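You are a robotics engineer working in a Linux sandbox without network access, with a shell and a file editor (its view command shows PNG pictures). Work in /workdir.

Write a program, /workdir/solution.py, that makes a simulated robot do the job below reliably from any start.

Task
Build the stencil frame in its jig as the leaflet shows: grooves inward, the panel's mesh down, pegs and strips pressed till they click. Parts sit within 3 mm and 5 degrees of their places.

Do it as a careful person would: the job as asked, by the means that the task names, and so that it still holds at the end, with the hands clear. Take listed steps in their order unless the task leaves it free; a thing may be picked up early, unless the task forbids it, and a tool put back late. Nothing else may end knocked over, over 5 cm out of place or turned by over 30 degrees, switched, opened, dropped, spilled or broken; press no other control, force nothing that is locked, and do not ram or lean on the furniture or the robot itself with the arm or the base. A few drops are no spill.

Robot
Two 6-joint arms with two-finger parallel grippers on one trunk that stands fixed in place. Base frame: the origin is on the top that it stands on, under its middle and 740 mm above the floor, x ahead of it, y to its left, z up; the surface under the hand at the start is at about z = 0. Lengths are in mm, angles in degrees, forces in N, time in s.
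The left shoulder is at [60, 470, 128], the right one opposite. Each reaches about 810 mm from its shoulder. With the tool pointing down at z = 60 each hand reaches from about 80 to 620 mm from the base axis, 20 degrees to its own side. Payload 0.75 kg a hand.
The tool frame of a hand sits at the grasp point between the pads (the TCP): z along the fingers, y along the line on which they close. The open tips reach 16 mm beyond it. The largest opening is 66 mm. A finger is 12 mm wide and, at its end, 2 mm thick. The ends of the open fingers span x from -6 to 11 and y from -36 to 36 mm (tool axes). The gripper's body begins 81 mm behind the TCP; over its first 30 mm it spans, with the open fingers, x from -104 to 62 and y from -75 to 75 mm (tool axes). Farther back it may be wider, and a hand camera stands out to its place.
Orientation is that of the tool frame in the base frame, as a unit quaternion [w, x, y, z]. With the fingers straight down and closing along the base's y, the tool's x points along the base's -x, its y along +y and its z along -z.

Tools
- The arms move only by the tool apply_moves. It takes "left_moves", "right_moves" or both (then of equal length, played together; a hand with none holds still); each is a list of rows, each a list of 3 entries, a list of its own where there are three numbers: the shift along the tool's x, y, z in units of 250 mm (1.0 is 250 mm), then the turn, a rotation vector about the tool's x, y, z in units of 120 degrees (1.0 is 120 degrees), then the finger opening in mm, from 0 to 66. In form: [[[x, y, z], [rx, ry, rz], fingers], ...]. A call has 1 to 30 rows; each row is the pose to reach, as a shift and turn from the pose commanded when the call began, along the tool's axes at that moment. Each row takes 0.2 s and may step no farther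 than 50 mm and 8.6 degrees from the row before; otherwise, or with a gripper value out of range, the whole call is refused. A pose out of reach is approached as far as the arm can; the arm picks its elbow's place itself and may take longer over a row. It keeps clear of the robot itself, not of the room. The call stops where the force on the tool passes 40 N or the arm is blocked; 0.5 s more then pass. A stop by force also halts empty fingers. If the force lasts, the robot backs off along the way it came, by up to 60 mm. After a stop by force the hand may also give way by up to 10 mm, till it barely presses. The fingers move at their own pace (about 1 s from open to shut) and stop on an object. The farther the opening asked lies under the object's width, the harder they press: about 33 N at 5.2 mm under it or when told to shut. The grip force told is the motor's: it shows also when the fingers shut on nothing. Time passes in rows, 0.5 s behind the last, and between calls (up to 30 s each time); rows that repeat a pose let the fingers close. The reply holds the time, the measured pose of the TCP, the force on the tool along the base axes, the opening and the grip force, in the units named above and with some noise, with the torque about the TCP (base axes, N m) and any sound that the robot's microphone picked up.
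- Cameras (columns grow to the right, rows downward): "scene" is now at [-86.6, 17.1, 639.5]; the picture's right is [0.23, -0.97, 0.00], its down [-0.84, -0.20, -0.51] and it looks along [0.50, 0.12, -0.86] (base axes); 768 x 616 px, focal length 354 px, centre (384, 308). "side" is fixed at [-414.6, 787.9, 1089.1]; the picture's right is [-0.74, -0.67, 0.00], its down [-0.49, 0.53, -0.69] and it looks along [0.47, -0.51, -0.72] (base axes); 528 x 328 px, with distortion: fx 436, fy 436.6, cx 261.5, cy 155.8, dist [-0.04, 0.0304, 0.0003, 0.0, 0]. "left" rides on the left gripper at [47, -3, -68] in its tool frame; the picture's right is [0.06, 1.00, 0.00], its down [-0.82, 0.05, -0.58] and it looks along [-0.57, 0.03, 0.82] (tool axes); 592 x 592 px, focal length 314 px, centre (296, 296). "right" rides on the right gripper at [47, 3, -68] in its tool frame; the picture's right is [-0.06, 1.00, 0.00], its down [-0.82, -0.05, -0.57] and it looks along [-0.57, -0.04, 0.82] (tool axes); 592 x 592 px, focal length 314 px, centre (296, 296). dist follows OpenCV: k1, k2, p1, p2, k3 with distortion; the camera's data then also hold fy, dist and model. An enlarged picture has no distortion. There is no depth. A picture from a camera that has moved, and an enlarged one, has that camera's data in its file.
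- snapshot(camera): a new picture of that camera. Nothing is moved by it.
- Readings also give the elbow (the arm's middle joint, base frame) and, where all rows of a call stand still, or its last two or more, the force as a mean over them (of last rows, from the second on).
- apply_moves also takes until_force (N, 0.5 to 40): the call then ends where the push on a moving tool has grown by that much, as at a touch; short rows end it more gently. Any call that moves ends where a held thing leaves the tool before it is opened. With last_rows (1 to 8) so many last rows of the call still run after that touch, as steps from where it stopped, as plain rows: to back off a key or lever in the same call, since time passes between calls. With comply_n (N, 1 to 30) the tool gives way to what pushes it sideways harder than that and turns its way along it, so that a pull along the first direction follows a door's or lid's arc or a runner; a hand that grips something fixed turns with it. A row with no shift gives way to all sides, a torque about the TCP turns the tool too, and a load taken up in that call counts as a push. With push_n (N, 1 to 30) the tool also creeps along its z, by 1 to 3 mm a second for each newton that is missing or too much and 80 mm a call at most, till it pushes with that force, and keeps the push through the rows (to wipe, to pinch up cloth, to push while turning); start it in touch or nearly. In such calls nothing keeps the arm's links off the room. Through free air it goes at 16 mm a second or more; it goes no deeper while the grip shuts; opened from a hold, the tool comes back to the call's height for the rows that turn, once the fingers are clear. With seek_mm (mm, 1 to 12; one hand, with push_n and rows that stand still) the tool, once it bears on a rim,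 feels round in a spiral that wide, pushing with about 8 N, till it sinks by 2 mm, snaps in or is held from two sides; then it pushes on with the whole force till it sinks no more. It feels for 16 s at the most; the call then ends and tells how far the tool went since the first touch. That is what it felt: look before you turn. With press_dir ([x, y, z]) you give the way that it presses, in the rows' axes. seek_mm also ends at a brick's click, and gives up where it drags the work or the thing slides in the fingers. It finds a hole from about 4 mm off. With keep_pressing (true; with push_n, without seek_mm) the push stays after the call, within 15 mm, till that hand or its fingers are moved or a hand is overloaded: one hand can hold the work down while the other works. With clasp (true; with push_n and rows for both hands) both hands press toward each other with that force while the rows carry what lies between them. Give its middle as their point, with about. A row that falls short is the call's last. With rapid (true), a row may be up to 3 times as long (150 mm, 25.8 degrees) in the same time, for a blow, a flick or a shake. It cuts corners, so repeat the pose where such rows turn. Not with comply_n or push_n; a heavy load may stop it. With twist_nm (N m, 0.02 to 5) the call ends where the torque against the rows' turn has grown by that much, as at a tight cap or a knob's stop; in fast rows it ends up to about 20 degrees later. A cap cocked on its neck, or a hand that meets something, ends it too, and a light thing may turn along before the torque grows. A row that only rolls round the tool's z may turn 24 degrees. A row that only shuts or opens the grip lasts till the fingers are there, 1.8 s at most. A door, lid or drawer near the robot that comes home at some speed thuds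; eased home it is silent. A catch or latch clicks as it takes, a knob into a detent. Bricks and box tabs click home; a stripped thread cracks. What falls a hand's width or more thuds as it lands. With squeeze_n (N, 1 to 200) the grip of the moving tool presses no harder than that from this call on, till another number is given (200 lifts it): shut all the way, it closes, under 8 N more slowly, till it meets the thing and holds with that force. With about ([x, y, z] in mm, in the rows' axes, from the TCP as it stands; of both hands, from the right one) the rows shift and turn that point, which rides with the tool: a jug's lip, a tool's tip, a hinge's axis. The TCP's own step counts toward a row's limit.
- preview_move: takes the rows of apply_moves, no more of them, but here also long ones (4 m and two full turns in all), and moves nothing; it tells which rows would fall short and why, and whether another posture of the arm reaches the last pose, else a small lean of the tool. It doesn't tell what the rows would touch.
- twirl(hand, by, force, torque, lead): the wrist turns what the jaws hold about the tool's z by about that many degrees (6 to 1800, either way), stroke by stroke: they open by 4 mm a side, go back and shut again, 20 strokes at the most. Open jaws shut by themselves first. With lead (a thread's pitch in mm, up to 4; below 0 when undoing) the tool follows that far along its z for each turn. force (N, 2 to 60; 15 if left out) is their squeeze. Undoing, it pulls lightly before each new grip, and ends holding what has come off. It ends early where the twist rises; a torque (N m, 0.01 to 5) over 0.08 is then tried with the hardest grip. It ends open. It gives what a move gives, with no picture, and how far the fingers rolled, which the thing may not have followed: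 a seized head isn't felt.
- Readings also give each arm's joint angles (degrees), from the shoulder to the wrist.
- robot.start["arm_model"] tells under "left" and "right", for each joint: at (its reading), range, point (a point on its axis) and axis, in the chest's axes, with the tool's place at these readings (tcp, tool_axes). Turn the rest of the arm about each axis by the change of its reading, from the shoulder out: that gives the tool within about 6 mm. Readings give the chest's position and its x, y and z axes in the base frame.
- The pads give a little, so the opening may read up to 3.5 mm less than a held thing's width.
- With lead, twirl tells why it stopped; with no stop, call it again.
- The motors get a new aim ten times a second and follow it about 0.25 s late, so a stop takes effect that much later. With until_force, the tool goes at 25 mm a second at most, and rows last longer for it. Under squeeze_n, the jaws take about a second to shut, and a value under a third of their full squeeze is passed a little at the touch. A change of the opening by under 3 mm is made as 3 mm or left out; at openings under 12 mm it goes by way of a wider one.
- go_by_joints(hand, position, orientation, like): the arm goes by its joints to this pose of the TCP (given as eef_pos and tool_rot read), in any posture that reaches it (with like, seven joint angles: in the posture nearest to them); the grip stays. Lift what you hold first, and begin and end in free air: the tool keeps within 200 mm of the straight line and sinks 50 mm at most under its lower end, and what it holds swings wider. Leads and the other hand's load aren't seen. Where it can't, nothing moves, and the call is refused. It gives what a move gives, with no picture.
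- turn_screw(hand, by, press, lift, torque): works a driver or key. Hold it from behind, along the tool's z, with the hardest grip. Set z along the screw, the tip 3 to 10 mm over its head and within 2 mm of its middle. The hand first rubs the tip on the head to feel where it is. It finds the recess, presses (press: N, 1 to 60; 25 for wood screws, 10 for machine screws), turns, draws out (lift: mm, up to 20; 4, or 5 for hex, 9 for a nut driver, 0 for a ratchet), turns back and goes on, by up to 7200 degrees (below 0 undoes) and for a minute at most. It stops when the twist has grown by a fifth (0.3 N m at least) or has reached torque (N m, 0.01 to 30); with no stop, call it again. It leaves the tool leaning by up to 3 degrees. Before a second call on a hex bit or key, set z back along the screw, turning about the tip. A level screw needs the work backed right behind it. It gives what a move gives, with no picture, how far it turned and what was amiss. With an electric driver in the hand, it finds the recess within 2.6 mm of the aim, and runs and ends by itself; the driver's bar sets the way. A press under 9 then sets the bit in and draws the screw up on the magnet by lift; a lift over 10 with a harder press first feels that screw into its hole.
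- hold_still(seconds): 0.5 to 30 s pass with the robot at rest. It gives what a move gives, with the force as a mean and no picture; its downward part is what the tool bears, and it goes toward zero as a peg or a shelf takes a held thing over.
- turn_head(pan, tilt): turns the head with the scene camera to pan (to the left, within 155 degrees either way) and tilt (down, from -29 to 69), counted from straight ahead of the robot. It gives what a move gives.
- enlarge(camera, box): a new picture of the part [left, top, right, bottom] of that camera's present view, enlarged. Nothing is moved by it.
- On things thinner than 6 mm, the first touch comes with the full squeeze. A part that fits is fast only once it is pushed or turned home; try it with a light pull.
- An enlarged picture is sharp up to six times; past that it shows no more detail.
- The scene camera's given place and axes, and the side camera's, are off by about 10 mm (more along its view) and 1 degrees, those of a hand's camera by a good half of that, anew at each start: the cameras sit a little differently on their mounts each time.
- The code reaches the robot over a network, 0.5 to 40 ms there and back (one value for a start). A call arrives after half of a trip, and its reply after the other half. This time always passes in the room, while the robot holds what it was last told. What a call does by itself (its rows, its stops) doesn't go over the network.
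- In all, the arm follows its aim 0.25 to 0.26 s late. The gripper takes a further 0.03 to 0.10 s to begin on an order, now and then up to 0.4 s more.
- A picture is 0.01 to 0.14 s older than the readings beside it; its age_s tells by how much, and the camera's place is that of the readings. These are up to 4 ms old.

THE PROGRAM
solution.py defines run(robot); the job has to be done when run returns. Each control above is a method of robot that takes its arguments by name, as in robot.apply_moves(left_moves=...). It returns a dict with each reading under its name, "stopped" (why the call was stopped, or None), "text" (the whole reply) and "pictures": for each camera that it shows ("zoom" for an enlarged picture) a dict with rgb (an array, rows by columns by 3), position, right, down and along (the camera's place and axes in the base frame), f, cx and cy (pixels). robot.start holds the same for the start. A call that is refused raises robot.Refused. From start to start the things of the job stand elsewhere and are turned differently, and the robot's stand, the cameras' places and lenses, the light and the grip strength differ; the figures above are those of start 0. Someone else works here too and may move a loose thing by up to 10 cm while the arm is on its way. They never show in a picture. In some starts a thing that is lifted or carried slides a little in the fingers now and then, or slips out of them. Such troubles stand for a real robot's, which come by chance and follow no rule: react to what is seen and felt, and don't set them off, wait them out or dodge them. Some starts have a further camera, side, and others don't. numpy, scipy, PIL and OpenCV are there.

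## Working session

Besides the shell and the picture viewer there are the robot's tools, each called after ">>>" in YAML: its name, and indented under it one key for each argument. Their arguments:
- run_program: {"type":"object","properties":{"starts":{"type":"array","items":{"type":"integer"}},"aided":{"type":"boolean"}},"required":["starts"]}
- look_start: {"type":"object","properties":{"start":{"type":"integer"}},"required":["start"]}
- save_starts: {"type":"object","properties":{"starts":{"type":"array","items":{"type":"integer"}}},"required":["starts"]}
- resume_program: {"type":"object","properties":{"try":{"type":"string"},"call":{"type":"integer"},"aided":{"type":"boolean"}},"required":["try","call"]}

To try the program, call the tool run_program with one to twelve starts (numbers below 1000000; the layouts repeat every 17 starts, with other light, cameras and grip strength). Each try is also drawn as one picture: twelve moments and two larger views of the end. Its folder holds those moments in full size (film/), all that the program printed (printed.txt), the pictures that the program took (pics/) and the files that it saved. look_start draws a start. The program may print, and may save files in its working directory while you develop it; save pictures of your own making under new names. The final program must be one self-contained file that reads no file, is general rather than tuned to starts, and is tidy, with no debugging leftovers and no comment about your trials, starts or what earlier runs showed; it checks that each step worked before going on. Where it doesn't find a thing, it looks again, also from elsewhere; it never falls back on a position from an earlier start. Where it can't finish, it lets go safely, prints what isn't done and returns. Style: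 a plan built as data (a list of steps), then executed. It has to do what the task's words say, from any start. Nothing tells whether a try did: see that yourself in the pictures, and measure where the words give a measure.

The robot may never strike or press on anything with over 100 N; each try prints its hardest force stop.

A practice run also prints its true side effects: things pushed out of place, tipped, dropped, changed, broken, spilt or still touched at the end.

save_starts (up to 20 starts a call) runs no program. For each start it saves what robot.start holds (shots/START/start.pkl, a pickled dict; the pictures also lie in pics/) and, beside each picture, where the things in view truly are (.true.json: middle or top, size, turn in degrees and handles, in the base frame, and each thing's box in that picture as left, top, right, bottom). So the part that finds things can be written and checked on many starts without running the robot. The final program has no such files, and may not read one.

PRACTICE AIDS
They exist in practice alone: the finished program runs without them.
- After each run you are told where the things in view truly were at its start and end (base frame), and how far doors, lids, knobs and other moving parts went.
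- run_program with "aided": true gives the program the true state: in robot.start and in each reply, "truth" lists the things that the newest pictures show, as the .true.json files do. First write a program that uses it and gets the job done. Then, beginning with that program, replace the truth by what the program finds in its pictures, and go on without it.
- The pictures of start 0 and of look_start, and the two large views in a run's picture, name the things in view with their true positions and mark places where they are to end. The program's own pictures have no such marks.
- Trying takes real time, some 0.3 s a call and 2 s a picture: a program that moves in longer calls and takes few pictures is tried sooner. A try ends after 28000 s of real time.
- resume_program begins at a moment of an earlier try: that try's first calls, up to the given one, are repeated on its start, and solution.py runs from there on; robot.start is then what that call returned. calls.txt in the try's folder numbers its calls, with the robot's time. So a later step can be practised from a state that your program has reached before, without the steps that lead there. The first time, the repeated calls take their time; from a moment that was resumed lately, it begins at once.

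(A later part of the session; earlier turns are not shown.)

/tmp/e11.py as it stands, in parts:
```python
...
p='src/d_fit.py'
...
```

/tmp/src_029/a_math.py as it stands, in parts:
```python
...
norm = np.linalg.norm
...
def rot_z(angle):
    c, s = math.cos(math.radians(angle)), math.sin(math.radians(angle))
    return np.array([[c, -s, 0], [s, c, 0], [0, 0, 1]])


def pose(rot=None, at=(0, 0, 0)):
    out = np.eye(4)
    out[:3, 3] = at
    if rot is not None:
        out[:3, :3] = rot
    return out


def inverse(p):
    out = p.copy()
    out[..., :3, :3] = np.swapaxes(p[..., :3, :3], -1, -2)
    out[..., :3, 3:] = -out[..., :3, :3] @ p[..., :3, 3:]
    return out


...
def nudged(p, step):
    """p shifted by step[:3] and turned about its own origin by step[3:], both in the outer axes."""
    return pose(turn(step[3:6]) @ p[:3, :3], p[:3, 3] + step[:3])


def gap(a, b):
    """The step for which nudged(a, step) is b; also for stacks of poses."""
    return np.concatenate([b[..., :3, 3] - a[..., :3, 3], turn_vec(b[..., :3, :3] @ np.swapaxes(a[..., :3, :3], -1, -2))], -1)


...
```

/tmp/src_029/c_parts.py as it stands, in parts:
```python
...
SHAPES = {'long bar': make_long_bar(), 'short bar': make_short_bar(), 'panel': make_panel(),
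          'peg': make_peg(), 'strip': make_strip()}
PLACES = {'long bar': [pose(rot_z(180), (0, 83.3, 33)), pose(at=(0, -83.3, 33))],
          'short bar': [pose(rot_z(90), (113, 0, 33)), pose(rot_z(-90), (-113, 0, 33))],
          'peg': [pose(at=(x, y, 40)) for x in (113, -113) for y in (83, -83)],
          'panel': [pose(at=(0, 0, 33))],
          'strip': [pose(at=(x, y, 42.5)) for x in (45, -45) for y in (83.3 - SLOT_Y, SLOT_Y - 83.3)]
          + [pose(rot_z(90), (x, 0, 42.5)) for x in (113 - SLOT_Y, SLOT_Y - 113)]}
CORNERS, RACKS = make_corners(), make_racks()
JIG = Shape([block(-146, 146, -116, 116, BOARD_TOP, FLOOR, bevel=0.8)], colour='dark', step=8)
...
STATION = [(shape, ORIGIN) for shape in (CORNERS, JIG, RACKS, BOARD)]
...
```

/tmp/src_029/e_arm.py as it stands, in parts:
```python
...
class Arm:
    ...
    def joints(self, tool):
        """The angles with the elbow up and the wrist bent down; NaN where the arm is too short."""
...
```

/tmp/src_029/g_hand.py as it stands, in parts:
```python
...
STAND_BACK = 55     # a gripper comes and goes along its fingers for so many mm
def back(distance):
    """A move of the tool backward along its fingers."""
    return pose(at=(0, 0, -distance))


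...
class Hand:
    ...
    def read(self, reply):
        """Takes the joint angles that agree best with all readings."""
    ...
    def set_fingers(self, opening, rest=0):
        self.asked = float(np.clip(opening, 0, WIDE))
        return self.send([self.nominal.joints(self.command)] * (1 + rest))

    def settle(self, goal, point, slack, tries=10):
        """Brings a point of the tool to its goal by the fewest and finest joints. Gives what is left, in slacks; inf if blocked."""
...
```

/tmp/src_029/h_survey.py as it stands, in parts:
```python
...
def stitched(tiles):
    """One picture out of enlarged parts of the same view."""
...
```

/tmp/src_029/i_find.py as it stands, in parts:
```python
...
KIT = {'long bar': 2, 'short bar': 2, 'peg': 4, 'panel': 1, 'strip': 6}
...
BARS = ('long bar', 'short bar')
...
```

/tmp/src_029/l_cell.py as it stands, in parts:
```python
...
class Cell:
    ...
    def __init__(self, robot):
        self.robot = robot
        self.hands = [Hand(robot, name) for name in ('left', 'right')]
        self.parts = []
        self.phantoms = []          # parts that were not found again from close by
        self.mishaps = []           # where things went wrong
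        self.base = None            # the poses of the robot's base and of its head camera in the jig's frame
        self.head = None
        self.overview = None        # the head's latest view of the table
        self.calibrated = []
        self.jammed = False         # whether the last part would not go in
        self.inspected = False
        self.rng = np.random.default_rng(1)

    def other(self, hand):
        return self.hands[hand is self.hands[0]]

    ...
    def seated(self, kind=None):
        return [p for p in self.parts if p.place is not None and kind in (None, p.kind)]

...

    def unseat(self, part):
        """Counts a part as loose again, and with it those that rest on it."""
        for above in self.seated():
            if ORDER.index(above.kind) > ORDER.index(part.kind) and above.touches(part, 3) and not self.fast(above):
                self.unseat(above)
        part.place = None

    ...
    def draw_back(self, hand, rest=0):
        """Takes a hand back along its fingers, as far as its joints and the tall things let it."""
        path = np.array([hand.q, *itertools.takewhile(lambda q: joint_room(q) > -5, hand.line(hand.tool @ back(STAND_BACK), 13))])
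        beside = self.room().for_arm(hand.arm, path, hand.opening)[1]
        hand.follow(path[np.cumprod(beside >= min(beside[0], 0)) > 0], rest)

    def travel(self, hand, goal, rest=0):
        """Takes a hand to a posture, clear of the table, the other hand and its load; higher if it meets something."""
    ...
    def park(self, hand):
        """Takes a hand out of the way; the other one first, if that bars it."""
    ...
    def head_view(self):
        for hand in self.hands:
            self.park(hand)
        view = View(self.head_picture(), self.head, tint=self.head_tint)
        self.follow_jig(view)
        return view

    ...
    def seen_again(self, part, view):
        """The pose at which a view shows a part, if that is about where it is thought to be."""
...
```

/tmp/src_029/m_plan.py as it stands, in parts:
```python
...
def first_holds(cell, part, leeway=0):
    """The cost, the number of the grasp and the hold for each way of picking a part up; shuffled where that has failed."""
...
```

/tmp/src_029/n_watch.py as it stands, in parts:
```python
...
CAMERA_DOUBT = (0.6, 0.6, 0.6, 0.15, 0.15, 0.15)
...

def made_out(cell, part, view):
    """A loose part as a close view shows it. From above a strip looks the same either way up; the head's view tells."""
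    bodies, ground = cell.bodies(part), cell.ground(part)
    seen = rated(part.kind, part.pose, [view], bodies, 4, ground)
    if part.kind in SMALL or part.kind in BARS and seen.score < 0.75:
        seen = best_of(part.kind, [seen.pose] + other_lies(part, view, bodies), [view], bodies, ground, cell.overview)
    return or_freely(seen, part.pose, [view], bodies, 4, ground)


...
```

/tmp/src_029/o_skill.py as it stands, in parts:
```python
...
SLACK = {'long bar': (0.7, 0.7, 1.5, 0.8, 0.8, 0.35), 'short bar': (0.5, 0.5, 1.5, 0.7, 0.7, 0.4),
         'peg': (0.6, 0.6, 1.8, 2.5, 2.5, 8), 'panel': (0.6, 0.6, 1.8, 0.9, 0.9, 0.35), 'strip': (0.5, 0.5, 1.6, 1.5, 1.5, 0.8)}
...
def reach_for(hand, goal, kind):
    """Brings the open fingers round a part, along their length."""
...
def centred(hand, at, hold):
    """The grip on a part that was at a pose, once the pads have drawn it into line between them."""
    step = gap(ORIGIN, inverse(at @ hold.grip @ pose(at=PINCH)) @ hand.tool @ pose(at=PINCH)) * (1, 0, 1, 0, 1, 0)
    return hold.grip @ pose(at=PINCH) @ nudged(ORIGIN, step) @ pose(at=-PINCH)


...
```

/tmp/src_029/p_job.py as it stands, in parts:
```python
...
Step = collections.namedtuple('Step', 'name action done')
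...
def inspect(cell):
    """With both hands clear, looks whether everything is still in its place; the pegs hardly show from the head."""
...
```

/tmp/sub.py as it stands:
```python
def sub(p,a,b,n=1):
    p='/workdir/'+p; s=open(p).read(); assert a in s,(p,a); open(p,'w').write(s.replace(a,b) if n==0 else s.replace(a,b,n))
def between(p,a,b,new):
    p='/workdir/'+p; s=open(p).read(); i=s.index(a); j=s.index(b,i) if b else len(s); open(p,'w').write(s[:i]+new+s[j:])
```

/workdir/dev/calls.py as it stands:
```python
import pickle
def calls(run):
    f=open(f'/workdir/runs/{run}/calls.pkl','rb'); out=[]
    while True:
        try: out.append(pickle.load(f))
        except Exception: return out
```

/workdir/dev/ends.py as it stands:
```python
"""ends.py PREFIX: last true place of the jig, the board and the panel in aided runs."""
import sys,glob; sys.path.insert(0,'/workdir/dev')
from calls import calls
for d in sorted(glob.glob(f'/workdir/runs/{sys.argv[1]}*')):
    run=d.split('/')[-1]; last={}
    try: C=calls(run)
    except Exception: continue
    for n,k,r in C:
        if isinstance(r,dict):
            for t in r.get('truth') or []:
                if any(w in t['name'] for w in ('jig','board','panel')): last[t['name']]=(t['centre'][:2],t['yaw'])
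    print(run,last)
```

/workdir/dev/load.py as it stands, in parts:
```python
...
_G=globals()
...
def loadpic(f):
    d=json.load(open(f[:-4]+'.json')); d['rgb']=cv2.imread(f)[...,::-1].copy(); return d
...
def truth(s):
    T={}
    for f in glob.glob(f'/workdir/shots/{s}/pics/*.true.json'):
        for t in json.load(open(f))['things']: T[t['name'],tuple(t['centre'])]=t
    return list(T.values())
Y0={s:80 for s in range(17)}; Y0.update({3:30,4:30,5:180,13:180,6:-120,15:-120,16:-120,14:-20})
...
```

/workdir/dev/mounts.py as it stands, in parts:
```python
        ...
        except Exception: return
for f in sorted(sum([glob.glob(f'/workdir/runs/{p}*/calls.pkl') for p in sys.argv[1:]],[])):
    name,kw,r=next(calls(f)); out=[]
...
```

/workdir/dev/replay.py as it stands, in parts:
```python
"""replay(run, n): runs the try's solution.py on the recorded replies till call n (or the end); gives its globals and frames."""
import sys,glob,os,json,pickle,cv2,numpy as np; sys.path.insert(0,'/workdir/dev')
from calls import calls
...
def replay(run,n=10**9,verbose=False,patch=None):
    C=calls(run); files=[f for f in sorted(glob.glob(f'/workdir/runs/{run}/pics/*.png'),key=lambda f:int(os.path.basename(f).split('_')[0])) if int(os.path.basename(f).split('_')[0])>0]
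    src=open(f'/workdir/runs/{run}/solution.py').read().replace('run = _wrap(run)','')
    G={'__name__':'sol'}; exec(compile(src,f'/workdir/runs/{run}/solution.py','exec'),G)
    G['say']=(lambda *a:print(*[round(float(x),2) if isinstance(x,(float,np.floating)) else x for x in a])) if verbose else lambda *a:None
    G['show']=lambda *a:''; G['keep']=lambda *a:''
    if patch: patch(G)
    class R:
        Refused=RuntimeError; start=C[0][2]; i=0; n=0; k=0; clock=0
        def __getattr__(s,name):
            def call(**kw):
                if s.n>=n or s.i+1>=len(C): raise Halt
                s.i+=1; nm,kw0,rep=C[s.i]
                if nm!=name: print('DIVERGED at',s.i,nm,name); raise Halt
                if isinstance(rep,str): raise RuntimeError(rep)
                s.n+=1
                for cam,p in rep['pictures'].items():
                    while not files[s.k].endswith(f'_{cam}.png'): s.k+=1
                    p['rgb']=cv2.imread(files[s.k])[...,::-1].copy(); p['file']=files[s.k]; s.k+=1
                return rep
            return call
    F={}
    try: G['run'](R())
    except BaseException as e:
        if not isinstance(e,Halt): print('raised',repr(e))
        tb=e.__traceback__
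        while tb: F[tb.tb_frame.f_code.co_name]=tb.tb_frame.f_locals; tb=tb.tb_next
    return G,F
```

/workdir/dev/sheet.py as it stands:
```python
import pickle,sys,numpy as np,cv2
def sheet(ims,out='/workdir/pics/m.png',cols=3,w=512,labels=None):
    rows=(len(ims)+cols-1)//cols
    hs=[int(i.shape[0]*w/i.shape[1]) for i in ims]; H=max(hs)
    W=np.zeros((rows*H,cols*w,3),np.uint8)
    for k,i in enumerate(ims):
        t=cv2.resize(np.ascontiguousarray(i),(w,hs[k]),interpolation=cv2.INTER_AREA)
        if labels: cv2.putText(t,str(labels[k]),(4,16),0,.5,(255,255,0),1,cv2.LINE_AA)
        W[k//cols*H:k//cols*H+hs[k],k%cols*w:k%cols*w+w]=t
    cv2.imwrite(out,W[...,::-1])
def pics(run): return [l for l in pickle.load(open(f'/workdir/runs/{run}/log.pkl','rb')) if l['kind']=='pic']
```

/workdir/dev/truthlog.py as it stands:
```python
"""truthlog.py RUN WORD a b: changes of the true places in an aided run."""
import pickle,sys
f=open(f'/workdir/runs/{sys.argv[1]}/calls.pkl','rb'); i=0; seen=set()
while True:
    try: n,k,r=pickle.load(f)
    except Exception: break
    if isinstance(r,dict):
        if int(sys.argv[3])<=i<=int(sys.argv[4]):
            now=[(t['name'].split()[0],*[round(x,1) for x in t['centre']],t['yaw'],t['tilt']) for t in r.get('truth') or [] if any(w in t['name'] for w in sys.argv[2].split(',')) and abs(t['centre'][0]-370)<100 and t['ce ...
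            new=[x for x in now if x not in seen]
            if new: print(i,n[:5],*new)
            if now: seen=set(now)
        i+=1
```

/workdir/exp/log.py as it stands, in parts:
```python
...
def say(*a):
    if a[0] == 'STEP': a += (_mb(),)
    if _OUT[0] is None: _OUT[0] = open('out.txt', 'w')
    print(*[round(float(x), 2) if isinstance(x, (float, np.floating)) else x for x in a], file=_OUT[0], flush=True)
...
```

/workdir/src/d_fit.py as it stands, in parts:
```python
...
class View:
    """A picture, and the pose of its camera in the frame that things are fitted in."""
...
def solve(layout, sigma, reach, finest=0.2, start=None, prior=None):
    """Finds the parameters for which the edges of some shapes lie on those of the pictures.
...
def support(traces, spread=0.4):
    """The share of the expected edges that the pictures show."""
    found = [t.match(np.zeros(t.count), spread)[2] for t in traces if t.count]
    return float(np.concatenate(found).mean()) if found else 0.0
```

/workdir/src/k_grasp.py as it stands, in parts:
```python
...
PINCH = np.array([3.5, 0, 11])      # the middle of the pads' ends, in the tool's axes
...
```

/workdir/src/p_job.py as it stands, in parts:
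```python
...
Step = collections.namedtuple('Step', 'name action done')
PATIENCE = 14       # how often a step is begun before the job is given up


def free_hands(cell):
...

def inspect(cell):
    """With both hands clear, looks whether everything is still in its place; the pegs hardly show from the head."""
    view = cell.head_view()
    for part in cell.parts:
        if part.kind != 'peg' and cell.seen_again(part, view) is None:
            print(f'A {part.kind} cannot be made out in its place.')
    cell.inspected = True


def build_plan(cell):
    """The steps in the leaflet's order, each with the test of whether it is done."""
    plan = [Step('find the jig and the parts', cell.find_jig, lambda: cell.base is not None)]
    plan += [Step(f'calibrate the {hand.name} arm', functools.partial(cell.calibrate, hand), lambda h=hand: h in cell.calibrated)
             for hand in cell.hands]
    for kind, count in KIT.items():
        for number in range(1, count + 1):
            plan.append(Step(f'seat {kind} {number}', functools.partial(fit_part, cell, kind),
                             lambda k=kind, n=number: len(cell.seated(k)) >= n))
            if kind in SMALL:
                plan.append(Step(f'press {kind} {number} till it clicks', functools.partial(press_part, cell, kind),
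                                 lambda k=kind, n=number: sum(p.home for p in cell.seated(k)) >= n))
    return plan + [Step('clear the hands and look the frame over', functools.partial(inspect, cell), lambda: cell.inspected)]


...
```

```bash
cd /workdir && sed -n 1,60p src/c_parts.py; sed -n 77,88p src/c_parts.py
```

```text
# ---------------------------------------------------------------- the kit and the gripper

SLOT_Y = 5.05       # a bar's slots lie this far from its middle, on the side of its groove
FLOOR = 23.0        # height of the jig's floor
BOARD_TOP = 9.0


def slot(x):
    return block(x - 30.5, x + 30.5, SLOT_Y - 3.1, SLOT_Y + 3.1, 0, 10)


def make_long_bar():
    return Shape([block(-130, 130, -17, 17, -10, 0), block(-95, 95, -17, 17, 0, 5), block(-95, 95, -17, 12, 5, 10)],
                 [slot(-45), slot(45)], [rim(x, 0, 0, 4.5, 1, -1, count=24) for x in (-113, 113)], 'wood')


def make_short_bar():
    return Shape([block(-65.3, 65.3, -17, 17, -10, 0), block(-100, 100, -17, 17, 0, 5), block(-100, 100, -17, 12, 5, 10),
                  block(71, 100, 12, 17, 5, 10), block(-100, -71, 12, 17, 5, 10)],
                 [slot(0)], [rim(x, 0, 10, 4.5, 1, -1, count=24) for x in (-83, 83)], 'wood')


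def make_panel():
    def ring(x, y, z0, z1, **how):
        return [block(-x, x, 59, y, z0, z1, **how), block(-x, x, -y, -59, z0, z1, **how),
                block(89, x, -59, 59, z0, z1, **how), block(-x, -89, -59, 59, z0, z1, **how)]
    metal = ring(99.5, 69.5, 5.5, 10, bevel=0.5) + ring(95, 65, -10, 5.5)
    shape = Shape(metal + [block(-89, 89, -59, 59, -10, -8.4)], step=3, motley=metal)
    printed_dots = [rim(30.26 * i, 0, -8.4, 11.78, 1, 0, count=30) for i in range(-2, 3)]
    shape.edges = np.vstack([shape.edges[shape.edges[:, 2] > 9]] + printed_dots)       # the walls mirror their surroundings
    return shape


def make_peg():
    return Shape([drum(0, 0, 9, 3, 15), drum(0, 0, 3.9, -13, 3), drum(0, 0, 2.7, -15, -13, 3.9)], [],
                 [rim(0, 0, 15, 9, 1, bevel=2.0), rim(0, 0, 3, 9, -1), rim(0, 0, -15, 2.7, -1, count=16),
                  flank(9, 3.5, 12.5), flank(3.9, -12.5, 2.5)], 'black')


def make_strip():
    tip = Solid(outline(-28.8, 28.8, -1.85, 1.85, -8.5), outline(-30, 30, -2.6, 2.6, -6.8))
    return Shape([block(-34, 34, -11.5, 11.5, 0.5, 8.5, bevel=1.0), block(-30, 30, -2.6, 2.6, -6.8, 0.5), tip],
                 colour='blue', step=1.5)


def make_corners():
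    def profile(inner, outer):
        return [(inner, FLOOR), (outer, FLOOR), (outer, 32), (inner + 3, 32), (inner, 27.8)]
    solids = []
    for mirror in itertools.product((1, -1), (1, -1), (1,)):
        solids.append(Solid(*[np.array([(x, y, z) for x, z in profile(131, 144.2)]) * mirror for y in (69.9, 114.1)]))
        solids.append(Solid(*[np.array([(x, y, z) for y, z in profile(101, 114.1)]) * mirror for x in (100, 130.2)]))
    return Shape(solids, colour='yellow', step=3)


def make_racks():
    return Shape([block(x - 36, x + 36, y - 9, y + 9, BOARD_TOP, 19.5) for x, y in RACK_SLOTS]
                 + [block(191.5, 398.5, -149, -121, BOARD_TOP, 22.6)],
                 [block(x - 31.2, x + 31.2, y - 3.2, y + 3.2, 12, 19.5) for x, y in RACK_SLOTS], [], 'wood', step=4)



RACK_SLOTS = list(itertools.product((235, 355), (-75, -28, 19)))
SHAPES = {'long bar': make_long_bar(), 'short bar': make_short_bar(), 'panel': make_panel(),
          'peg': make_peg(), 'strip': make_strip()}
PLACES = {'long bar': [pose(rot_z(180), (0, 83.3, 33)), pose(at=(0, -83.3, 33))],
          'short bar': [pose(rot_z(90), (113, 0, 33)), pose(rot_z(-90), (-113, 0, 33))],
          'peg': [pose(at=(x, y, 40)) for x in (113, -113) for y in (83, -83)],
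          'panel': [pose(at=(0, 0, 33))],
          'strip': [pose(at=(x, y, 42.5)) for x in (45, -45) for y in (83.3 - SLOT_Y, SLOT_Y - 83.3)]
          + [pose(rot_z(90), (x, 0, 42.5)) for x in (113 - SLOT_Y, SLOT_Y - 113)]}
CORNERS, RACKS = make_corners(), make_racks()
```

```bash
cd /workdir && python3 dev/ends.py 023 | cut -c1-125; python3 dev/ends.py 024 | cut -c1-125; ls runs/030_start149 | grep -v fit | tr '\n' ' '; grep STEP runs/030_start149/out.txt | tail -14; python3 dev/truthlog.py 030_start149 panel,bar 480 800 | cut -c1-200; tail -n 14 runs/030_start149/out.txt
```

```text
023_start102 {'stencil panel': ([501.0, 436.0], -39.0), 'frame jig': ([370.0, 80.0], -90.0), 'frame parts board': ([370.0, 80
023_start103 {'stencil panel': ([368.0, 78.0], 90.0), 'frame jig': ([370.0, 80.0], -90.0), 'frame parts board': ([370.0, 80.0
023_start104 {'stencil panel': ([370.0, 80.0], 91.0), 'frame jig': ([370.0, 80.0], -90.0), 'frame parts board': ([370.0, 80.0
023_start105 {'stencil panel': ([476.0, 333.0], -3.0), 'frame parts board': ([370.0, 30.0], -90.0), 'frame jig': ([370.0, 30.
023_start106 {'stencil panel': ([368.0, 29.0], -90.0), 'frame jig': ([370.0, 30.0], -90.0), 'frame parts board': ([370.0, 30.
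023_start107 {'stencil panel': ([492.0, 511.0], 161.0), 'frame jig': ([370.0, 180.0], -90.0), 'frame parts board': ([370.0, 1
023_start108 {'stencil panel': ([503.0, 212.0], -90.0), 'frame jig': ([370.0, -120.0], -90.0), 'frame parts board': ([370.0, 
023_start109 {'stencil panel': ([371.0, 80.0], 90.0), 'frame jig': ([370.0, 80.0], -90.0), 'frame parts board': ([370.0, 80.0
023_start110 {'stencil panel': ([371.0, 79.0], -90.0), 'frame jig': ([370.0, 80.0], -90.0), 'frame parts board': ([370.0, 80.
023_start111 {'stencil panel': ([369.0, 79.0], -90.0), 'frame jig': ([370.0, 80.0], -90.0), 'frame parts board': ([370.0, 80.
023_start116 {'stencil panel': ([460.0, 367.0], 111.0), 'frame parts board': ([370.0, -20.0], -90.0), 'frame jig': ([370.0, -
023_start117 {'stencil panel': ([345.0, 145.0], 176.0), 'frame jig': ([370.0, -120.0], -90.0), 'frame parts board': ([370.0, 
024_start119 {'stencil panel': ([501.0, 436.0], -39.0), 'frame jig': ([370.0, 80.0], -90.0), 'frame parts board': ([370.0, 80
024_start120 {'stencil panel': ([518.0, 430.0], 80.0), 'frame jig': ([370.0, 81.0], -90.0), 'frame parts board': ([370.0, 80.
024_start121 {'stencil panel': ([369.0, 79.0], -90.0), 'frame jig': ([370.0, 80.0], -90.0), 'frame parts board': ([370.0, 80.
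024_start122 {'stencil panel': ([371.0, 29.0], 90.0), 'frame parts board': ([370.0, 29.0], -90.0), 'frame jig': ([371.0, 28.0
024_start124 {'stencil panel': ([492.0, 511.0], 161.0), 'frame jig': ([370.0, 180.0], -90.0), 'frame parts board': ([370.0, 1
024_start125 {'stencil panel': ([371.0, -122.0], -90.0), 'frame parts board': ([370.0, -120.0], -90.0), 'frame jig': ([370.0,
024_start126 {'stencil panel': ([370.0, 80.0], 90.0), 'frame jig': ([370.0, 80.0], -90.0), 'frame parts board': ([370.0, 80.0
024_start127 {'stencil panel': ([370.0, 81.0], -90.0), 'frame jig': ([370.0, 80.0], -90.0), 'frame parts board': ([370.0, 80.
024_start131 {'stencil panel': ([370.0, 80.0], 90.0), 'frame jig': ([370.0, 80.0], -90.0), 'frame parts board': ([370.0, 80.0
024_start132 {'stencil panel': ([370.0, 180.0], 90.0), 'frame jig': ([370.0, 180.0], -90.0), 'frame parts board': ([370.0, 18
024_start133 {'stencil panel': ([460.0, 367.0], 111.0), 'frame jig': ([370.0, -20.0], -90.0), 'frame parts board': ([370.0, -
024_start134 {'stencil panel': ([486.0, 229.0], 47.0), 'frame parts board': ([370.0, -120.0], -90.0), 'frame jig': ([370.0, -
calls.pkl calls.txt film film.png out.txt pics printed.txt solution.py STEP seat panel 1 441 890.3 350
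STEP seat strip 1 469 939.8 350
STEP press strip 1 till it clicks 496 1004.8 350
STEP seat strip 2 504 1023.3 350
STEP press strip 2 till it clicks 534 1088.2 350
STEP seat strip 3 544 1113.1 350
STEP press strip 3 till it clicks 570 1160.4 350
STEP seat strip 4 578 1175.4 350
STEP press strip 4 till it clicks 610 1232.7 350
STEP seat strip 5 620 1254.0 350
STEP press strip 5 till it clicks 652 1320.6 350
STEP seat strip 6 662 1342.3 350
STEP press strip 6 till it clicks 702 1423.0 350
STEP clear the hands and look the frame over 711 1440.0 350
480 snaps ('long', 287.0, 180.0, 33.0, -90.0, 0) ('short', 371.0, 67.0, 33.0, 0.0, 0) ('long', 454.0, 180.0, 33.0, 90.0, 0) ('short', 371.0, 293.0, 33.0, 180.0, 0) ('stencil', 371.0, 180.0, 33.0, 90.0
490 apply ('short', 371.0, 293.0, 33.0, -180.0, 0)
491 apply ('long', 287.0, 179.0, 33.0, -90.0, 0)
526 apply ('short', 371.0, 66.0, 33.0, 0.0, 0)
564 apply ('long', 453.0, 180.0, 33.0, 90.0, 0)
565 apply ('short', 370.0, 66.0, 33.0, 0.0, 0) ('short', 370.0, 293.0, 33.0, -180.0, 0)
576 apply ('short', 370.0, 67.0, 33.0, 0.0, 0)
577 apply ('stencil', 370.0, 180.0, 33.0, 90.0, 0)
578 apply ('stencil', 371.0, 180.0, 33.0, 90.0, 0)
586 apply ('stencil', 370.0, 180.0, 33.0, 90.0, 0)
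601 apply ('stencil', 371.0, 180.0, 33.0, 90.0, 0)
602 apply ('short', 370.0, 66.0, 33.0, 0.0, 0)
606 apply ('short', 370.0, 67.0, 33.0, 0.0, 0) ('stencil', 370.0, 180.0, 33.0, 90.0, 0)
616 apply ('short', 370.0, 66.0, 33.0, 0.0, 0)
618 apply ('stencil', 371.0, 180.0, 33.0, 90.0, 0)
648 apply ('stencil', 370.0, 180.0, 33.0, 90.0, 0)
651 apply ('short', 371.0, 66.0, 33.0, 0.0, 0) ('long', 454.0, 179.0, 33.0, 90.0, 0) ('short', 371.0, 292.0, 33.0, -180.0, 0) ('stencil', 372.0, 178.0, 33.0, 90.0, 0)
    slid 1 0.75 [-0.1   0.02  0.02]
    slid 1 0.89 [ 0.06 -0.07  0.01]
    there long bar 1 0.73 [ 0.96 -0.74 -0.02  0.06 -0.13 -0.01]
    there long bar 0 0.82 [-0.   -0.21 -0.02 -0.03 -0.06 -0.11]
    there short bar 0 0.49 [-1.01  0.08  0.05  0.02  0.26 -0.81]
    there short bar 1 0.85 [ 0.14 -0.64 -0.01  0.03 -0.06  0.19]
    there panel 0 0.77 [ 1.45  0.72  0.03  0.25 -0.08 -0.11]
    there strip 0 0.74 [-0.26  1.1   0.75 -0.14  0.19  0.17]
    there strip 1 0.82 [ 0.1  -0.15 -0.18  0.97  0.97  0.89]
    there strip 5 0.87 [-0.24  0.07 -0.03  0.21  0.66  0.61]
    there strip 2 0.69 [ 0.64  1.33  0.74 -0.1   0.03 -0.64]
    there strip 4 0.81 [-0.22  0.83 -0.53  0.41  3.95  0.  ]
    there strip 3 0.82 [ 0.51  0.87 -0.1   0.74 -0.13 -0.31]
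END calls 718 clock 1443.0 wall 2436.16 cpu 102.53 MB 350
```

```bash
cd /workdir && sed -n 1,75p src/i_find.py; grep -n "def off_place" -A8 src/*.py; grep -n "def solve" -A48 src/d_fit.py
```

```text
# ---------------------------------------------------------------- finding the parts

KIT = {'long bar': 2, 'short bar': 2, 'peg': 4, 'panel': 1, 'strip': 6}
RESTING = {'long bar': [rot_x(a) for a in (0, 90, 180, 270)],       # the ways in which a part can lie
           'short bar': [rot_x(a) for a in (0, 90, 180, 270)],
           'panel': [np.eye(3)],
           'strip': [rot_x(a) for a in (0, 40, -40, 90, -90, 180)],
           'peg': [rot_y(a) for a in (92, 73, 106, 0, 180)]}
SURE = {'long bar': 0.5, 'short bar': 0.5, 'panel': 0.4, 'strip': 0.3, 'peg': 0.25}     # least score of a true find
SMALL = ('peg', 'strip')
BARS = ('long bar', 'short bar')
ORDER = list(KIT)
MADE_BY = {'long bar': (), 'short bar': ('long bar',), 'peg': ('short bar',), 'panel': BARS, 'strip': BARS}     # what makes its place


class Part:
    """A part of the kit, and how well it was seen."""

    def __init__(self, kind, at, score=0.0, edges=0):
        self.kind, self.shape, self.pose = kind, SHAPES[kind], at
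        self.score, self.edges = score, edges
        self.place = None       # the number of its place in the frame, once it is in it
        self.home = False       # whether it has clicked
        self.tries = 0          # how often it was seated or pressed in vain

    @property
    def body(self):
        return self.shape, self.pose

    def overlaps(self, other):
        skin = self.shape.skin(5)
        if self.kind in SMALL and other.kind not in SMALL:      # the stem may stick in a bar
            skin = skin[skin[:, 2] > 4]
        inside = other.shape.distance(carry(inverse(other.pose) @ self.pose, skin)) < 1
        return inside.mean() > 0.3 or norm(self.pose[:3, 3] - other.pose[:3, 3]) < 9

    def touches(self, other, margin):
        return any(a.shape.distance(carry(inverse(a.pose) @ b.pose, b.shape.skin(5))).min() < margin
                   for a, b in ((self, other), (other, self)))


def off_place(shape, at, place):
    """How far a shape's corners are at the most from those at a place: sideways and above them."""
    steps = carry(at, shape.box) - carry(place, shape.box)
    return norm(steps[:, :2], axis=1).max(), steps[:, 2].max()


def around(point, bodies, reach):
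    return [(shape, at) for shape, at in bodies if shape.distance(carry(inverse(at), [point]))[0] < reach]


def fit_pose(shape, guess, views, bodies, reach, sigma=(10, 10, 10, 8, 8, 15), ground=None):
    """The pose of a shape that fits the views best, and its traces. With a ground, it is brought to rest on that."""
    near = around(guess[:3, 3], bodies, shape.radius + 40)
    backs = [inverse(view.camera) for view in views]
    hiding = [[(s, back @ at, 0.5) for s, at in near] + view.hiding for view, back in zip(views, backs)]
    way = unit(guess[:3, 3] - views[-1].camera[:3, 3])

    def fitted(start, span, slack):
        x, _, traces = solve(lambda x: [(v, shape, b @ nudged(start, x), h) for v, b, h in zip(views, backs, hiding)],
                             sigma, span, prior=lambda x: np.array([x[:3] @ way / slack]))
        return nudged(start, x), traces

    if ground is None:
        return fitted(guess, reach, math.inf)
    at, traces = fitted(ground.dropped(shape, guess, way, 22 if shape.radius < 50 else 45), reach, 2.0)
    landed = ground.dropped(shape, at, way, 15)
    return fitted(landed, 1.0, 1.0) if norm(landed - at) > 0.8 else (at, traces)


class Patch:
    """The evidence for a small part in a window of a view, less what other things explain or may hide."""

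    def __init__(self, view, kind, point, radius, bodies):
        self.view, self.shape = view, SHAPES[kind]
src/i_find.py:42:def off_place(shape, at, place):
src/i_find.py-43-    """How far a shape's corners are at the most from those at a place: sideways and above them."""
src/i_find.py-44-    steps = carry(at, shape.box) - carry(place, shape.box)
src/i_find.py-45-    return norm(steps[:, :2], axis=1).max(), steps[:, 2].max()
src/i_find.py-46-
src/i_find.py-47-
src/i_find.py-48-def around(point, bodies, reach):
src/i_find.py-49-    return [(shape, at) for shape, at in bodies if shape.distance(carry(inverse(at), [point]))[0] < reach]
src/i_find.py-50-
206:def solve(layout, sigma, reach, finest=0.2, start=None, prior=None):
207-    """Finds the parameters for which the edges of some shapes lie on those of the pictures.
208-
209-    layout(x) lists (view, shape, pose of the shape in the camera, others that may hide it);
210-    sigma is how far each parameter is expected from 0; prior(x) gives further residuals.
211-    Returns the parameters, their covariance and each entry's share of edges found.
212-    """
213-    sigma = np.asarray(sigma, float)
214-    x = np.zeros(len(sigma)) if start is None else np.array(start, float)
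215-    probes = np.diag(np.minimum(sigma, 0.05))
216-    spread, normal = max(reach / 2, finest), np.diag(sigma ** -2.0)
217-    while True:
218-        traces = [Trace(*entry, reach=2.5 * spread) for entry in layout(x)]
219-        live = [i for i, t in enumerate(traces) if t.count]
220-        if not live:
221-            return x, np.diag(sigma ** 2), traces
222-        tried = [layout(x + d) for d in probes]
223-        slopes = [np.array([traces[i].moved(t[i][2]) for t in tried]).T / probes.diagonal() for i in live]
224-        if prior is not None:
225-            rest = prior(x)
226-            bend = np.array([prior(x + d) - rest for d in probes]).T / probes.diagonal()
227-        step = np.zeros(len(x))
228-        for _ in range(5):
229-            normal, pull = np.diag(sigma ** -2.0), -(x + step) / sigma ** 2
230-            if prior is not None:
231-                normal, pull = normal + bend.T @ bend, pull - bend.T @ (rest + bend @ step)
232-            for i, slope in zip(live, slopes):
233-                miss, weight, _ = traces[i].match(slope @ step, spread)
234-                weight = weight * max(0.5, min(spread, 4.0))
235-                normal, pull = normal + slope.T @ (slope * weight[:, None]), pull + slope.T @ (weight * miss)
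236-            step += np.linalg.solve(normal, pull)
237-        x = x + step
238-        if spread <= finest:
239-            break
240-        spread = max(spread * 0.6, finest)
241-    traces = [Trace(*entry) for entry in layout(x)]
242-    return x, np.linalg.inv(normal), traces
243-
244-
245-def support(traces, spread=0.4):
246-    """The share of the expected edges that the pictures show."""
247-    found = [t.match(np.zeros(t.count), spread)[2] for t in traces if t.count]
248-    return float(np.concatenate(found).mean()) if found else 0.0
```

```bash
cd /workdir && cat > dev/t_end.py <<'E'
"""Collects the last head view of aided runs with the truth."""
import sys; sys.path.insert(0,'/workdir/dev')
from replay import *
import load
out={}
for d in sorted(sum([glob.glob(f'/workdir/runs/{p}*') for p in sys.argv[1:]],[])):
    run=d.split('/')[-1]
    if 'look the frame over' not in open(d+'/out.txt').read(): continue
    G,F=replay(run,13); cell=F['run']['cell']
    C=calls(run); k=0
    while C[-1-k][0]=='enlarge': k+=1
    files=sorted(glob.glob(d+'/pics/*.png'),key=lambda f:int(os.path.basename(f).split('_')[0]))[-k:]
    T={(t['name'],*t['centre']) for c in C[-k:] for t in c[2].get('truth') or []}
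    out[run]=(files,cell.head,cell.head_tint,cell.base,T)
pickle.dump(out,open('/tmp/ends.pkl','wb'))
E
OMP_NUM_THREADS=1 python3 dev/t_end.py 029 030
```

```text
(no output)
```

```bash
cd /workdir && cat > /tmp/t3.py <<'E'
import sys; sys.path.insert(0,'/workdir/dev')
import load
from load import *
load._G['say']=lambda *a:None
D=pickle.load(open('/tmp/ends.pkl','rb'))
def level(x): return pose(rot_z(x[2]),(*x[:2],0))
def gauge(view,kinds,cam=1,above=True):
    frame=[(k,SHAPES[k],at) for k in KIT for at in PLACES[k]]
    def layout(x):
        eye=inverse(nudged(view.camera,x[6:]))
        seen=[(s,eye@level(x[3:6] if k=='panel' else x[:3])@at,.5) for k,s,at in frame]+[(s,eye,.5) for s in (CORNERS,JIG)]
        return [(view,*b[:2],[o for o in seen if o is not b],above and i<4) for i,b in enumerate(seen) if i>=len(frame) or frame[i][0] in kinds]
    x,cov,tr=solve(layout,np.r_[1.5,1.5,.5,2,2,.7,np.array(CAMERA_DOUBT)*cam],3)
    return x,support(tr)
R=[]
for run,(files,head,tint,base,T) in D.items():
    v=View(stitched([loadpic(f) for f in files]),head,tint=tint)
    y0=Y0[int(run.split('start')[1])%17]
    t=lambda w:np.mean([(y0-p[2],p[1]-370) for p in T if any(x in p[0] for x in w)],0)
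    n=sum('strip' in p[0] or 'bar' in p[0] for p in T)
    t0=time.time()
    a=gauge(v,BARS+('panel','strip')); b=gauge(v,BARS+('panel','strip'),.01); c=gauge(v,('panel','strip'))
    print(run,n,t(['strip','bar']),a[0][:3],b[0][:2],c[0][:2],'| panel',t(['panel']),a[0][3:5],b[0][3:5],round(a[1],2),round(time.time()-t0))
    if n==10: R.append([np.r_[e[0][:2]-t(['strip','bar']),e[0][3:5]-t(['panel'])] for e in (a,b,c)])
print(np.mean(R,0),np.std(R,0),sep='\n')
E
OMP_NUM_THREADS=1 python3 /tmp/t3.py
```

```text
029_start119 10 [0.5 0. ] [ 0.4   0.16 -0.2 ] [0.23 0.17] [0.41 0.29] | panel [0. 0.] [ 0.38 -0.35] [ 0.29 -0.44] 0.61 1
029_start120 10 [-0.5 -0.4] [ 0.2  -0.31  0.33] [ 0.06 -0.46] [-0.14 -0.2 ] | panel [-1.  1.] [-0.38  0.37] [-0.58  0.1 ] 0.66 1
029_start122 10 [ 0.  -0.5] [-0.12 -0.13  0.62] [-0.12 -0.47] [-0.21  0.11] | panel [0. 0.] [ 0.12 -0.36] [ 0.1  -0.67] 0.64 1
029_start132 10 [0.5 0.1] [0.34 0.28 0.23] [0.13 0.38] [0.2  0.51] | panel [1. 1.] [0.9  0.75] [0.84 0.76] 0.59 1
029_start140 10 [ 0.8 -1.2] [ 0.73 -1.28  0.06] [ 0.72 -1.4 ] [ 0.72 -0.85] | panel [ 0. -2.] [-0.14 -2.64] [-0.16 -2.73] 0.61 1
029_start141 10 [ 0.  -1.2] [-0.22 -0.85  0.13] [-0.33 -0.86] [-0.38 -0.7 ] | panel [ 1. -1.] [ 1.45 -1.21] [ 1.53 -1.27] 0.64 1
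029_start142 10 [ 1.  -0.8] [ 0.95 -0.63 -0.06] [ 0.88 -0.81] [ 1.01 -0.51] | panel [1. 0.] [ 1.25 -0.89] [ 1.21 -1.13] 0.69 1
029_start143 10 [0.5 0.3] [ 0.64  0.43 -0.1 ] [0.55 0.33] [0.47 0.5 ] | panel [0. 0.] [-0.   -0.53] [-0.26 -0.77] 0.67 1
030_start145 10 [ 1.  -1.7] [ 1.11 -1.82  0.13] [ 1.05 -1.04] [ 0.89 -1.58] | panel [ 1. -1.] [ 1.41 -2.24] [ 1.3  -1.88] 0.66 1
030_start147 10 [-0.2 -0.9] [ 0.11 -0.86  0.12] [-0.21 -0.82] [ 0.01 -0.52] | panel [ 0. -1.] [ 0.74 -2.09] [ 0.37 -2.08] 0.65 1
030_start148 10 [-1.2  0.2] [-0.95  0.5   0.1 ] [-1.08  0.31] [-1.07  0.58] | panel [-1.  0.] [-0.97 -0.63] [-1.12 -0.9 ] 0.71 1
030_start149 10 [1.  0.7] [0.99 0.53 0.05] [0.83 0.49] [0.86 0.67] | panel [2. 2.] [1.82 1.44] [1.69 1.36] 0.68 1
030_start150 10 [-1.  -0.5] [-0.86 -0.59  0.12] [-1.1  -0.29] [-0.82 -0.16] | panel [ 0. -1.] [ 0.14 -2.1 ] [-0.02 -1.83] 0.57 1
030_start151 10 [ 0.8 -1.5] [ 0.99 -1.34 -0.11] [ 0.72 -1.51] [ 1.16 -0.95] | panel [ 1. -1.] [ 0.95 -1.89] [ 0.72 -2.09] 0.6 1
030_start152 10 [-0.3 -1. ] [ 0.16 -0.75  0.23] [ 0.01 -0.79] [ 0.28 -0.47] | panel [ 1. -1.] [ 1.18 -1.26] [ 1.05 -1.2 ] 0.68 1
030_start154 10 [ 1. -1.] [ 0.81 -0.79  0.05] [ 0.84 -0.91] [ 0.76 -0.63] | panel [ 1. -1.] [ 1.08 -1.16] [ 1.1  -1.33] 0.72 1
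030_start155 10 [ 1.  -1.1] [ 1.01 -0.94  0.03] [ 1.05 -0.96] [ 0.87 -0.68] | panel [ 1. -1.] [ 0.98 -1.75] [ 1.01 -1.96] 0.63 1
[[ 0.08  0.13  0.17 -0.62]
 [-0.04  0.11  0.06 -0.71]
 [ 0.01  0.35  0.14 -0.58]]
[[0.24 0.16 0.26 0.32]
 [0.22 0.2  0.25 0.3 ]
 [0.25 0.16 0.25 0.32]]
```

```bash
cd /workdir && cat exp/resume.py; cat /tmp/t_ex.py | head -30; cat dev/build.py dev/sub.py; grep -n "'panel'" src/*.py | cut -c1-170
```

```text
_survey0 = Cell.survey
def _survey(cell, view):
    if not cell.parts:
        names = {'long frame bar': 'long bar', 'short frame bar': 'short bar', 'stencil panel': 'panel', 'corner peg': 'peg', 'locking strip': 'strip'}
        truth = cell.robot.snapshot(camera='scene')['truth']
        y0 = -120
        for t in truth:
            kind = names.get(t['name'])
            for i, at in enumerate(PLACES.get(kind, ())):
                if norm(at[:3, 3] - (y0 - t['centre'][1], t['centre'][0] - 370, t['centre'][2])) < 4:
                    p = Part(kind, at); p.place, p.home = i, kind in SMALL; cell.parts.append(p)
    _survey0(cell, view)
Cell.survey = _survey
_plan0 = build_plan
def build_plan(cell):
    plan = _plan0(cell)
    return plan[:[s.name for s in plan].index(UNTIL) + 1]
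UNTIL = 'press peg 4 till it clicks'
def _test(cell):
    for part in cell.loose('peg') * 3 + cell.loose('strip')[1:]:
        true = part.pose
        part.pose = pose(rot_z(cell.rng.uniform(0, 360)) @ RESTING[part.kind][0], true[:3, 3] + (2, 4, -5))
        ok = cell.examine(cell.hands[1], part)
        say('RESULT', part.kind, ok, gap(true, part.pose)[:3], angle_between(true[:3, 2], part.pose[:3, 2]))
        part.pose = true
        if not ok: cell.parts.append(part)
    peg = cell.loose('peg')[0]; cell.doubt(peg); cell.phantoms.append(peg)
    cell.inspected = True
    cell.look_around('peg')
def build_plan(cell):
    return _plan0(cell)[:3] + [Step('test', functools.partial(_test, cell), lambda: cell.inspected)]
import glob,sys
extra=sys.argv[1:]
head=open('/workdir/src/0_head.py').read()
body=[open(f).read().strip('\n') for f in sorted(glob.glob('/workdir/src/*.py'))[1:]]
txt=head.strip('\n')+'\n\n\n'+'\n\n\n'.join(body)+'\n'
for e in extra: txt+='\n\n'+open(e).read()
open('/workdir/solution.py','w').write(txt); print(len(txt.splitlines()),'lines')
def sub(p,a,b,n=1):
    p='/workdir/'+p; s=open(p).read(); assert a in s,(p,a); open(p,'w').write(s.replace(a,b) if n==0 else s.replace(a,b,n))
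def between(p,a,b,new):
    p='/workdir/'+p; s=open(p).read(); i=s.index(a); j=s.index(b,i) if b else len(s); open(p,'w').write(s[:i]+new+s[j:])
src/c_parts.py:80:SHAPES = {'long bar': make_long_bar(), 'short bar': make_short_bar(), 'panel': make_panel(),
src/c_parts.py:85:          'panel': [pose(at=(0, 0, 33))],
src/i_find.py:3:KIT = {'long bar': 2, 'short bar': 2, 'peg': 4, 'panel': 1, 'strip': 6}
src/i_find.py:6:           'panel': [np.eye(3)],
src/i_find.py:9:SURE = {'long bar': 0.5, 'short bar': 0.5, 'panel': 0.4, 'strip': 0.3, 'peg': 0.25}     # least score of a true find
src/i_find.py:13:MADE_BY = {'long bar': (), 'short bar': ('long bar',), 'peg': ('short bar',), 'panel': BARS, 'strip': BARS}     # what makes its place
src/i_find.py:214:           'panel': (panel_guesses,), 'strip': (small_guesses,), 'peg': (small_guesses,)}
src/k_grasp.py:21:    'panel': [((x, 64.25, 7), Y, -Z, 45, 10.5, abs(x) / 50) for x in (-60, -30, 0, 30, 60)]
src/k_grasp.py:29:SYMMETRY = {'long bar': 1, 'short bar': 1, 'panel': 2, 'strip': 2, 'peg': 24}       # turns about z that change nothing
src/k_grasp.py:121:    costs = meeting_poses()[:, :3, 3] @ (0.008, 0, 0.015) + (1 - poses[:, 2, 2]) * {'panel': 12, 'peg': 0}.get(kind, 1)
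src/l_cell.py:260:        for kinds in (BARS + ('panel',), ('strip',), ('peg',)):
src/m_plan.py:3:LET_GO = {'long bar': 1.3, 'short bar': 1.3, 'peg': 5, 'panel': 10, 'strip': 3}     # height over its place at which a part is left
src/n_watch.py:6:CLEARLY_SEEN = {'long bar': 0.65, 'short bar': 0.65, 'panel': 0.65, 'strip': 0.65, 'peg': 0.6}
src/o_skill.py:3:ENTRY = {'long bar': 9, 'short bar': 10, 'peg': 18, 'panel': 15, 'strip': 9}     # height over its place at which a part goes in
src/o_skill.py:5:         'peg': (0.6, 0.6, 1.8, 2.5, 2.5, 8), 'panel': (0.6, 0.6, 1.8, 0.9, 0.9, 0.35), 'strip': (0.5, 0.5, 1.6, 1.5, 1.5, 0.8)}
src/o_skill.py:11:WELL_LAID = {'long bar': (1.2, 2.5), 'short bar': (1.9, 2.5), 'panel': (3.5, 3.5)}      # how far aside and how high a corner may end
src/o_skill.py:211:        dbg = hand.settle(shifted(place, height * UP) @ hand.grip, foot_of(hand), np.multiply(LAYING, 2 if kind == 'panel' else 1), 14)
src/o_skill.py:271:        keeping = cost - (8 if part.kind == 'panel' else 2)     # a part that is passed on may slip, the panel above all
```

```bash
cd /workdir && cat > /tmp/e12.py <<'E'
import sys; sys.path.insert(0,'/workdir/dev')
from sub import sub, between
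sub('src/c_parts.py',"'panel': [pose(at=(0, 0, 33))]","'panel': [pose(at=(0, 0, 32.5))]")
sub('src/m_plan.py',"'panel': 10, 'strip': 3}     #","'panel': 10.5, 'strip': 3}       #")
sub('src/o_skill.py',"'panel': 15, 'strip': 9}     #","'panel': 15.5, 'strip': 9}       #")
sub('src/l_cell.py',"""        self.inspected = False
""","""        self.inspected = False
        self.centrings = 0          # how often the finished frame has been shifted in the jig
""")
sub('src/l_cell.py','''    def unseat(self, part):''','''    def worst_offset(self):
        """The longest of the ways from the places to the middles of their parts, on the level."""
        return max([np.zeros(3)] + [(p.pose - PLACES[p.kind][p.place])[:3, 3] * (1, 1, 0) for p in self.seated()], key=norm)

    def unseat(self, part):''')
sub('src/n_watch.py','''def made_out(''','''def gauge_frame(cell, view):
    """Measures how the pegged frame, and the panel in it, lie in the jig."""
    def bodies(x):
        frame, panel = (pose(rot_z(yaw), (a, b, 0)) for a, b, yaw in x[:6].reshape(2, 3))
        return [(p.shape, (panel if p.kind == 'panel' else frame) @ PLACES[p.kind][p.place]) for p in cell.seated()] + STATION[:2]

    def layout(x):
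        eye = inverse(nudged(view.camera, x[6:]))
        seen = [(shape, eye @ at, 0.5) for shape, at in bodies(x)]
        return [(view, shape, at, seen[:i] + seen[i + 1:], shape.colour == 'wood')
                for i, (shape, at, _) in enumerate(seen) if shape is not SHAPES['peg']]

    for part, (_, at) in zip(cell.seated(), bodies(solve(layout, (1.5, 1.5, 0.5, 2, 2, 0.7, *CAMERA_DOUBT), 3)[0])):
        part.pose = at


def made_out(''')
open('src/o_skill.py','a').write('''

def centre_frame(cell):
    """Draws the finished frame, by the heads of two opposite pegs, away from the side to which a part is too far off."""
    cell.inspected, cell.centrings = False, cell.centrings + 1
    against = -cell.worst_offset() / 5
    for peg in [p for p in cell.seated('peg') if p.place in (0, 3)]:
        hold = min((first for first in first_holds(cell, peg) if first[2].width == 18), key=lambda first: first[0])[2]
        hand = hold.hand
        cell.park(cell.other(hand))
        hand.asked = float(hold.opening)
        cell.travel(hand, hand.arm.joints(hold.at @ hold.grip @ back(STAND_BACK)))
        reach_for(hand, hold.at @ hold.grip, 'peg')
        goal = pose(hold.at[:3, :3], PLACES['peg'][peg.place][:3, 3] + against) @ centred(hand, hold.at, hold)
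        try:
            hand.set_fingers(0, 2)
            dbg = hand.settle(goal, PINCH, SLACK['peg'], 5)
            say('    centred', hand.name, hand.opening, dbg, gap(goal @ pose(at=PINCH), hand.tool @ pose(at=PINCH)))
        finally:
            hand.set_fingers(hold.opening, 1)
        cell.draw_back(hand, 3)
''')
between('src/p_job.py','def inspect(','def build_plan(','''def inspect(cell):
    """With both hands clear, measures the frame and looks whether everything is still in it; the pegs hardly show from the head."""
    view = cell.head_view()
    gauge_frame(cell, view)
    say('  gauged', cell.worst_offset(), [p.pose[:2, 3] - PLACES[p.kind][p.place][:2, 3] for p in cell.seated('peg') + cell.seated('panel')])
    for part in cell.seated():
        if part.kind != 'peg' and cell.seen_again(part, view) is None:
            print(f'A {part.kind} cannot be made out in its place.')
    cell.inspected = True


''')
sub('src/p_job.py',"""    return plan + [Step('clear the hands and look the frame over', functools.partial(inspect, cell), lambda: cell.inspected)]
""","""    return plan + [Step('clear the hands and look the frame over', functools.partial(inspect, cell), lambda: cell.inspected),
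                   Step('centre the frame in the jig', functools.partial(centre_frame, cell),
                        lambda: cell.inspected and norm(cell.worst_offset()) < min(2.2 + 0.2 * cell.centrings, TOLERANCE))]
""")
sub('src/p_job.py',"""given up
""","""given up
TOLERANCE = 3.0     # how far from its place a part may end
""")
E
python3 /tmp/e12.py; grep -n "colour" src/b_shape.py | head; sed -i 's/y0 = -120/y0 = Y0/' exp/resume.py; cat > /tmp/t_ex.py <<'E'
Y0 = 180
build_plan = _plan0
E
python3 dev/build.py exp/log.py exp/resume.py /tmp/t_ex.py; tail -n 3 runs/030_start149/calls.txt | cut -c1-100
```

```text
51:    def __init__(self, solids, hollows=(), round_edges=(), colour=None, step=2.0, motley=()):
52:        self.solids, self.hollows, self.colour = list(solids), list(hollows), colour
53:        self.motley = list(motley)      # those of the solids that may show any colour
92:    def looking_like(self, colour):
93:        """The solids that may show a colour."""
94:        return self.solids if colour and colour == self.colour else self.motley
2877 lines
716 1444.4 s enlarge
717 1444.8 s enlarge
718 1445.2 s enlarge
```

>>> resume_program:
  try: "030_start149"
  call: 718
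  aided: true

```text
start 149: the program ran to its end; ended at 1592 s after 120 calls; force stops 0; side effects: none; picture: runs/031_start149/film.png
truly, at the start (base frame, mm): long frame bar middle [235.0, 480.0, 19.0], turned -90.0 degrees; short frame bar middle [448.0, -115.0, 19.0], turned -90.0 degrees; long frame bar middle [299.0, 480.0, 19.0], turned -90.0 degrees; short frame bar middle [510.0, -115.0, 19.0], turned -90.0 degrees; stencil panel middle [539.0, 493.0, 19.0], turned 168.0 degrees; corner peg middle [150.0, -11.0, 9.0], turned 45.0 degrees; corner peg middle [188.0, -97.0, 9.0], turned -176.0 degrees; corner peg middle [394.0, -282.0, 8.0], turned -125.0 degrees; corner peg middle [570.0, -133.0, 15.0], turned -20.0 degrees; locking strip middle [295.0, -55.0, 21.0], turned -90.0 degrees; locking strip middle [138.0, -156.0, 9.0], turned 44.0 degrees; locking strip middle [194.0, -174.0, 8.0], turned 96.0 degrees; locking strip middle [157.0, -250.0, 9.0], turned -177.0 degrees; locking strip middle [321.0, -286.0, 8.0], turned 151.0 degrees; locking strip middle [389.0, -175.0, 21.0], turned -90.0 degrees; frame jig middle [370.0, 180.0, 21.0], turned -90.0 degrees
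truly, at the end (base frame, mm): long frame bar middle [287.0, 180.0, 33.0], turned -90.0 degrees; short frame bar middle [370.0, 67.0, 33.0], turned 0.0 degrees; long frame bar middle [454.0, 180.0, 33.0], turned 90.0 degrees; short frame bar middle [370.0, 293.0, 33.0], turned 180.0 degrees; stencil panel middle [371.0, 180.0, 33.0], turned 90.0 degrees; corner peg middle [287.0, 67.0, 41.0], turned 49.0 degrees; corner peg middle [454.0, 293.0, 41.0], turned 97.0 degrees; corner peg middle [287.0, 293.0, 41.0], turned 10.0 degrees; corner peg middle [454.0, 67.0, 41.0], turned -115.0 degrees; locking strip middle [449.0, 135.0, 44.0], turned -90.0 degrees; locking strip middle [292.0, 135.0, 44.0], turned 90.0 degrees; locking strip middle [292.0, 225.0, 44.0], turned 90.0 degrees; locking strip middle [370.0, 72.0, 44.0], turned 180.0 degrees; locking strip middle [370.0, 288.0, 44.0], turned 0.0 degrees; locking strip middle [449.0, 225.0, 44.0], turned -90.0 degrees
The frame is built.
```

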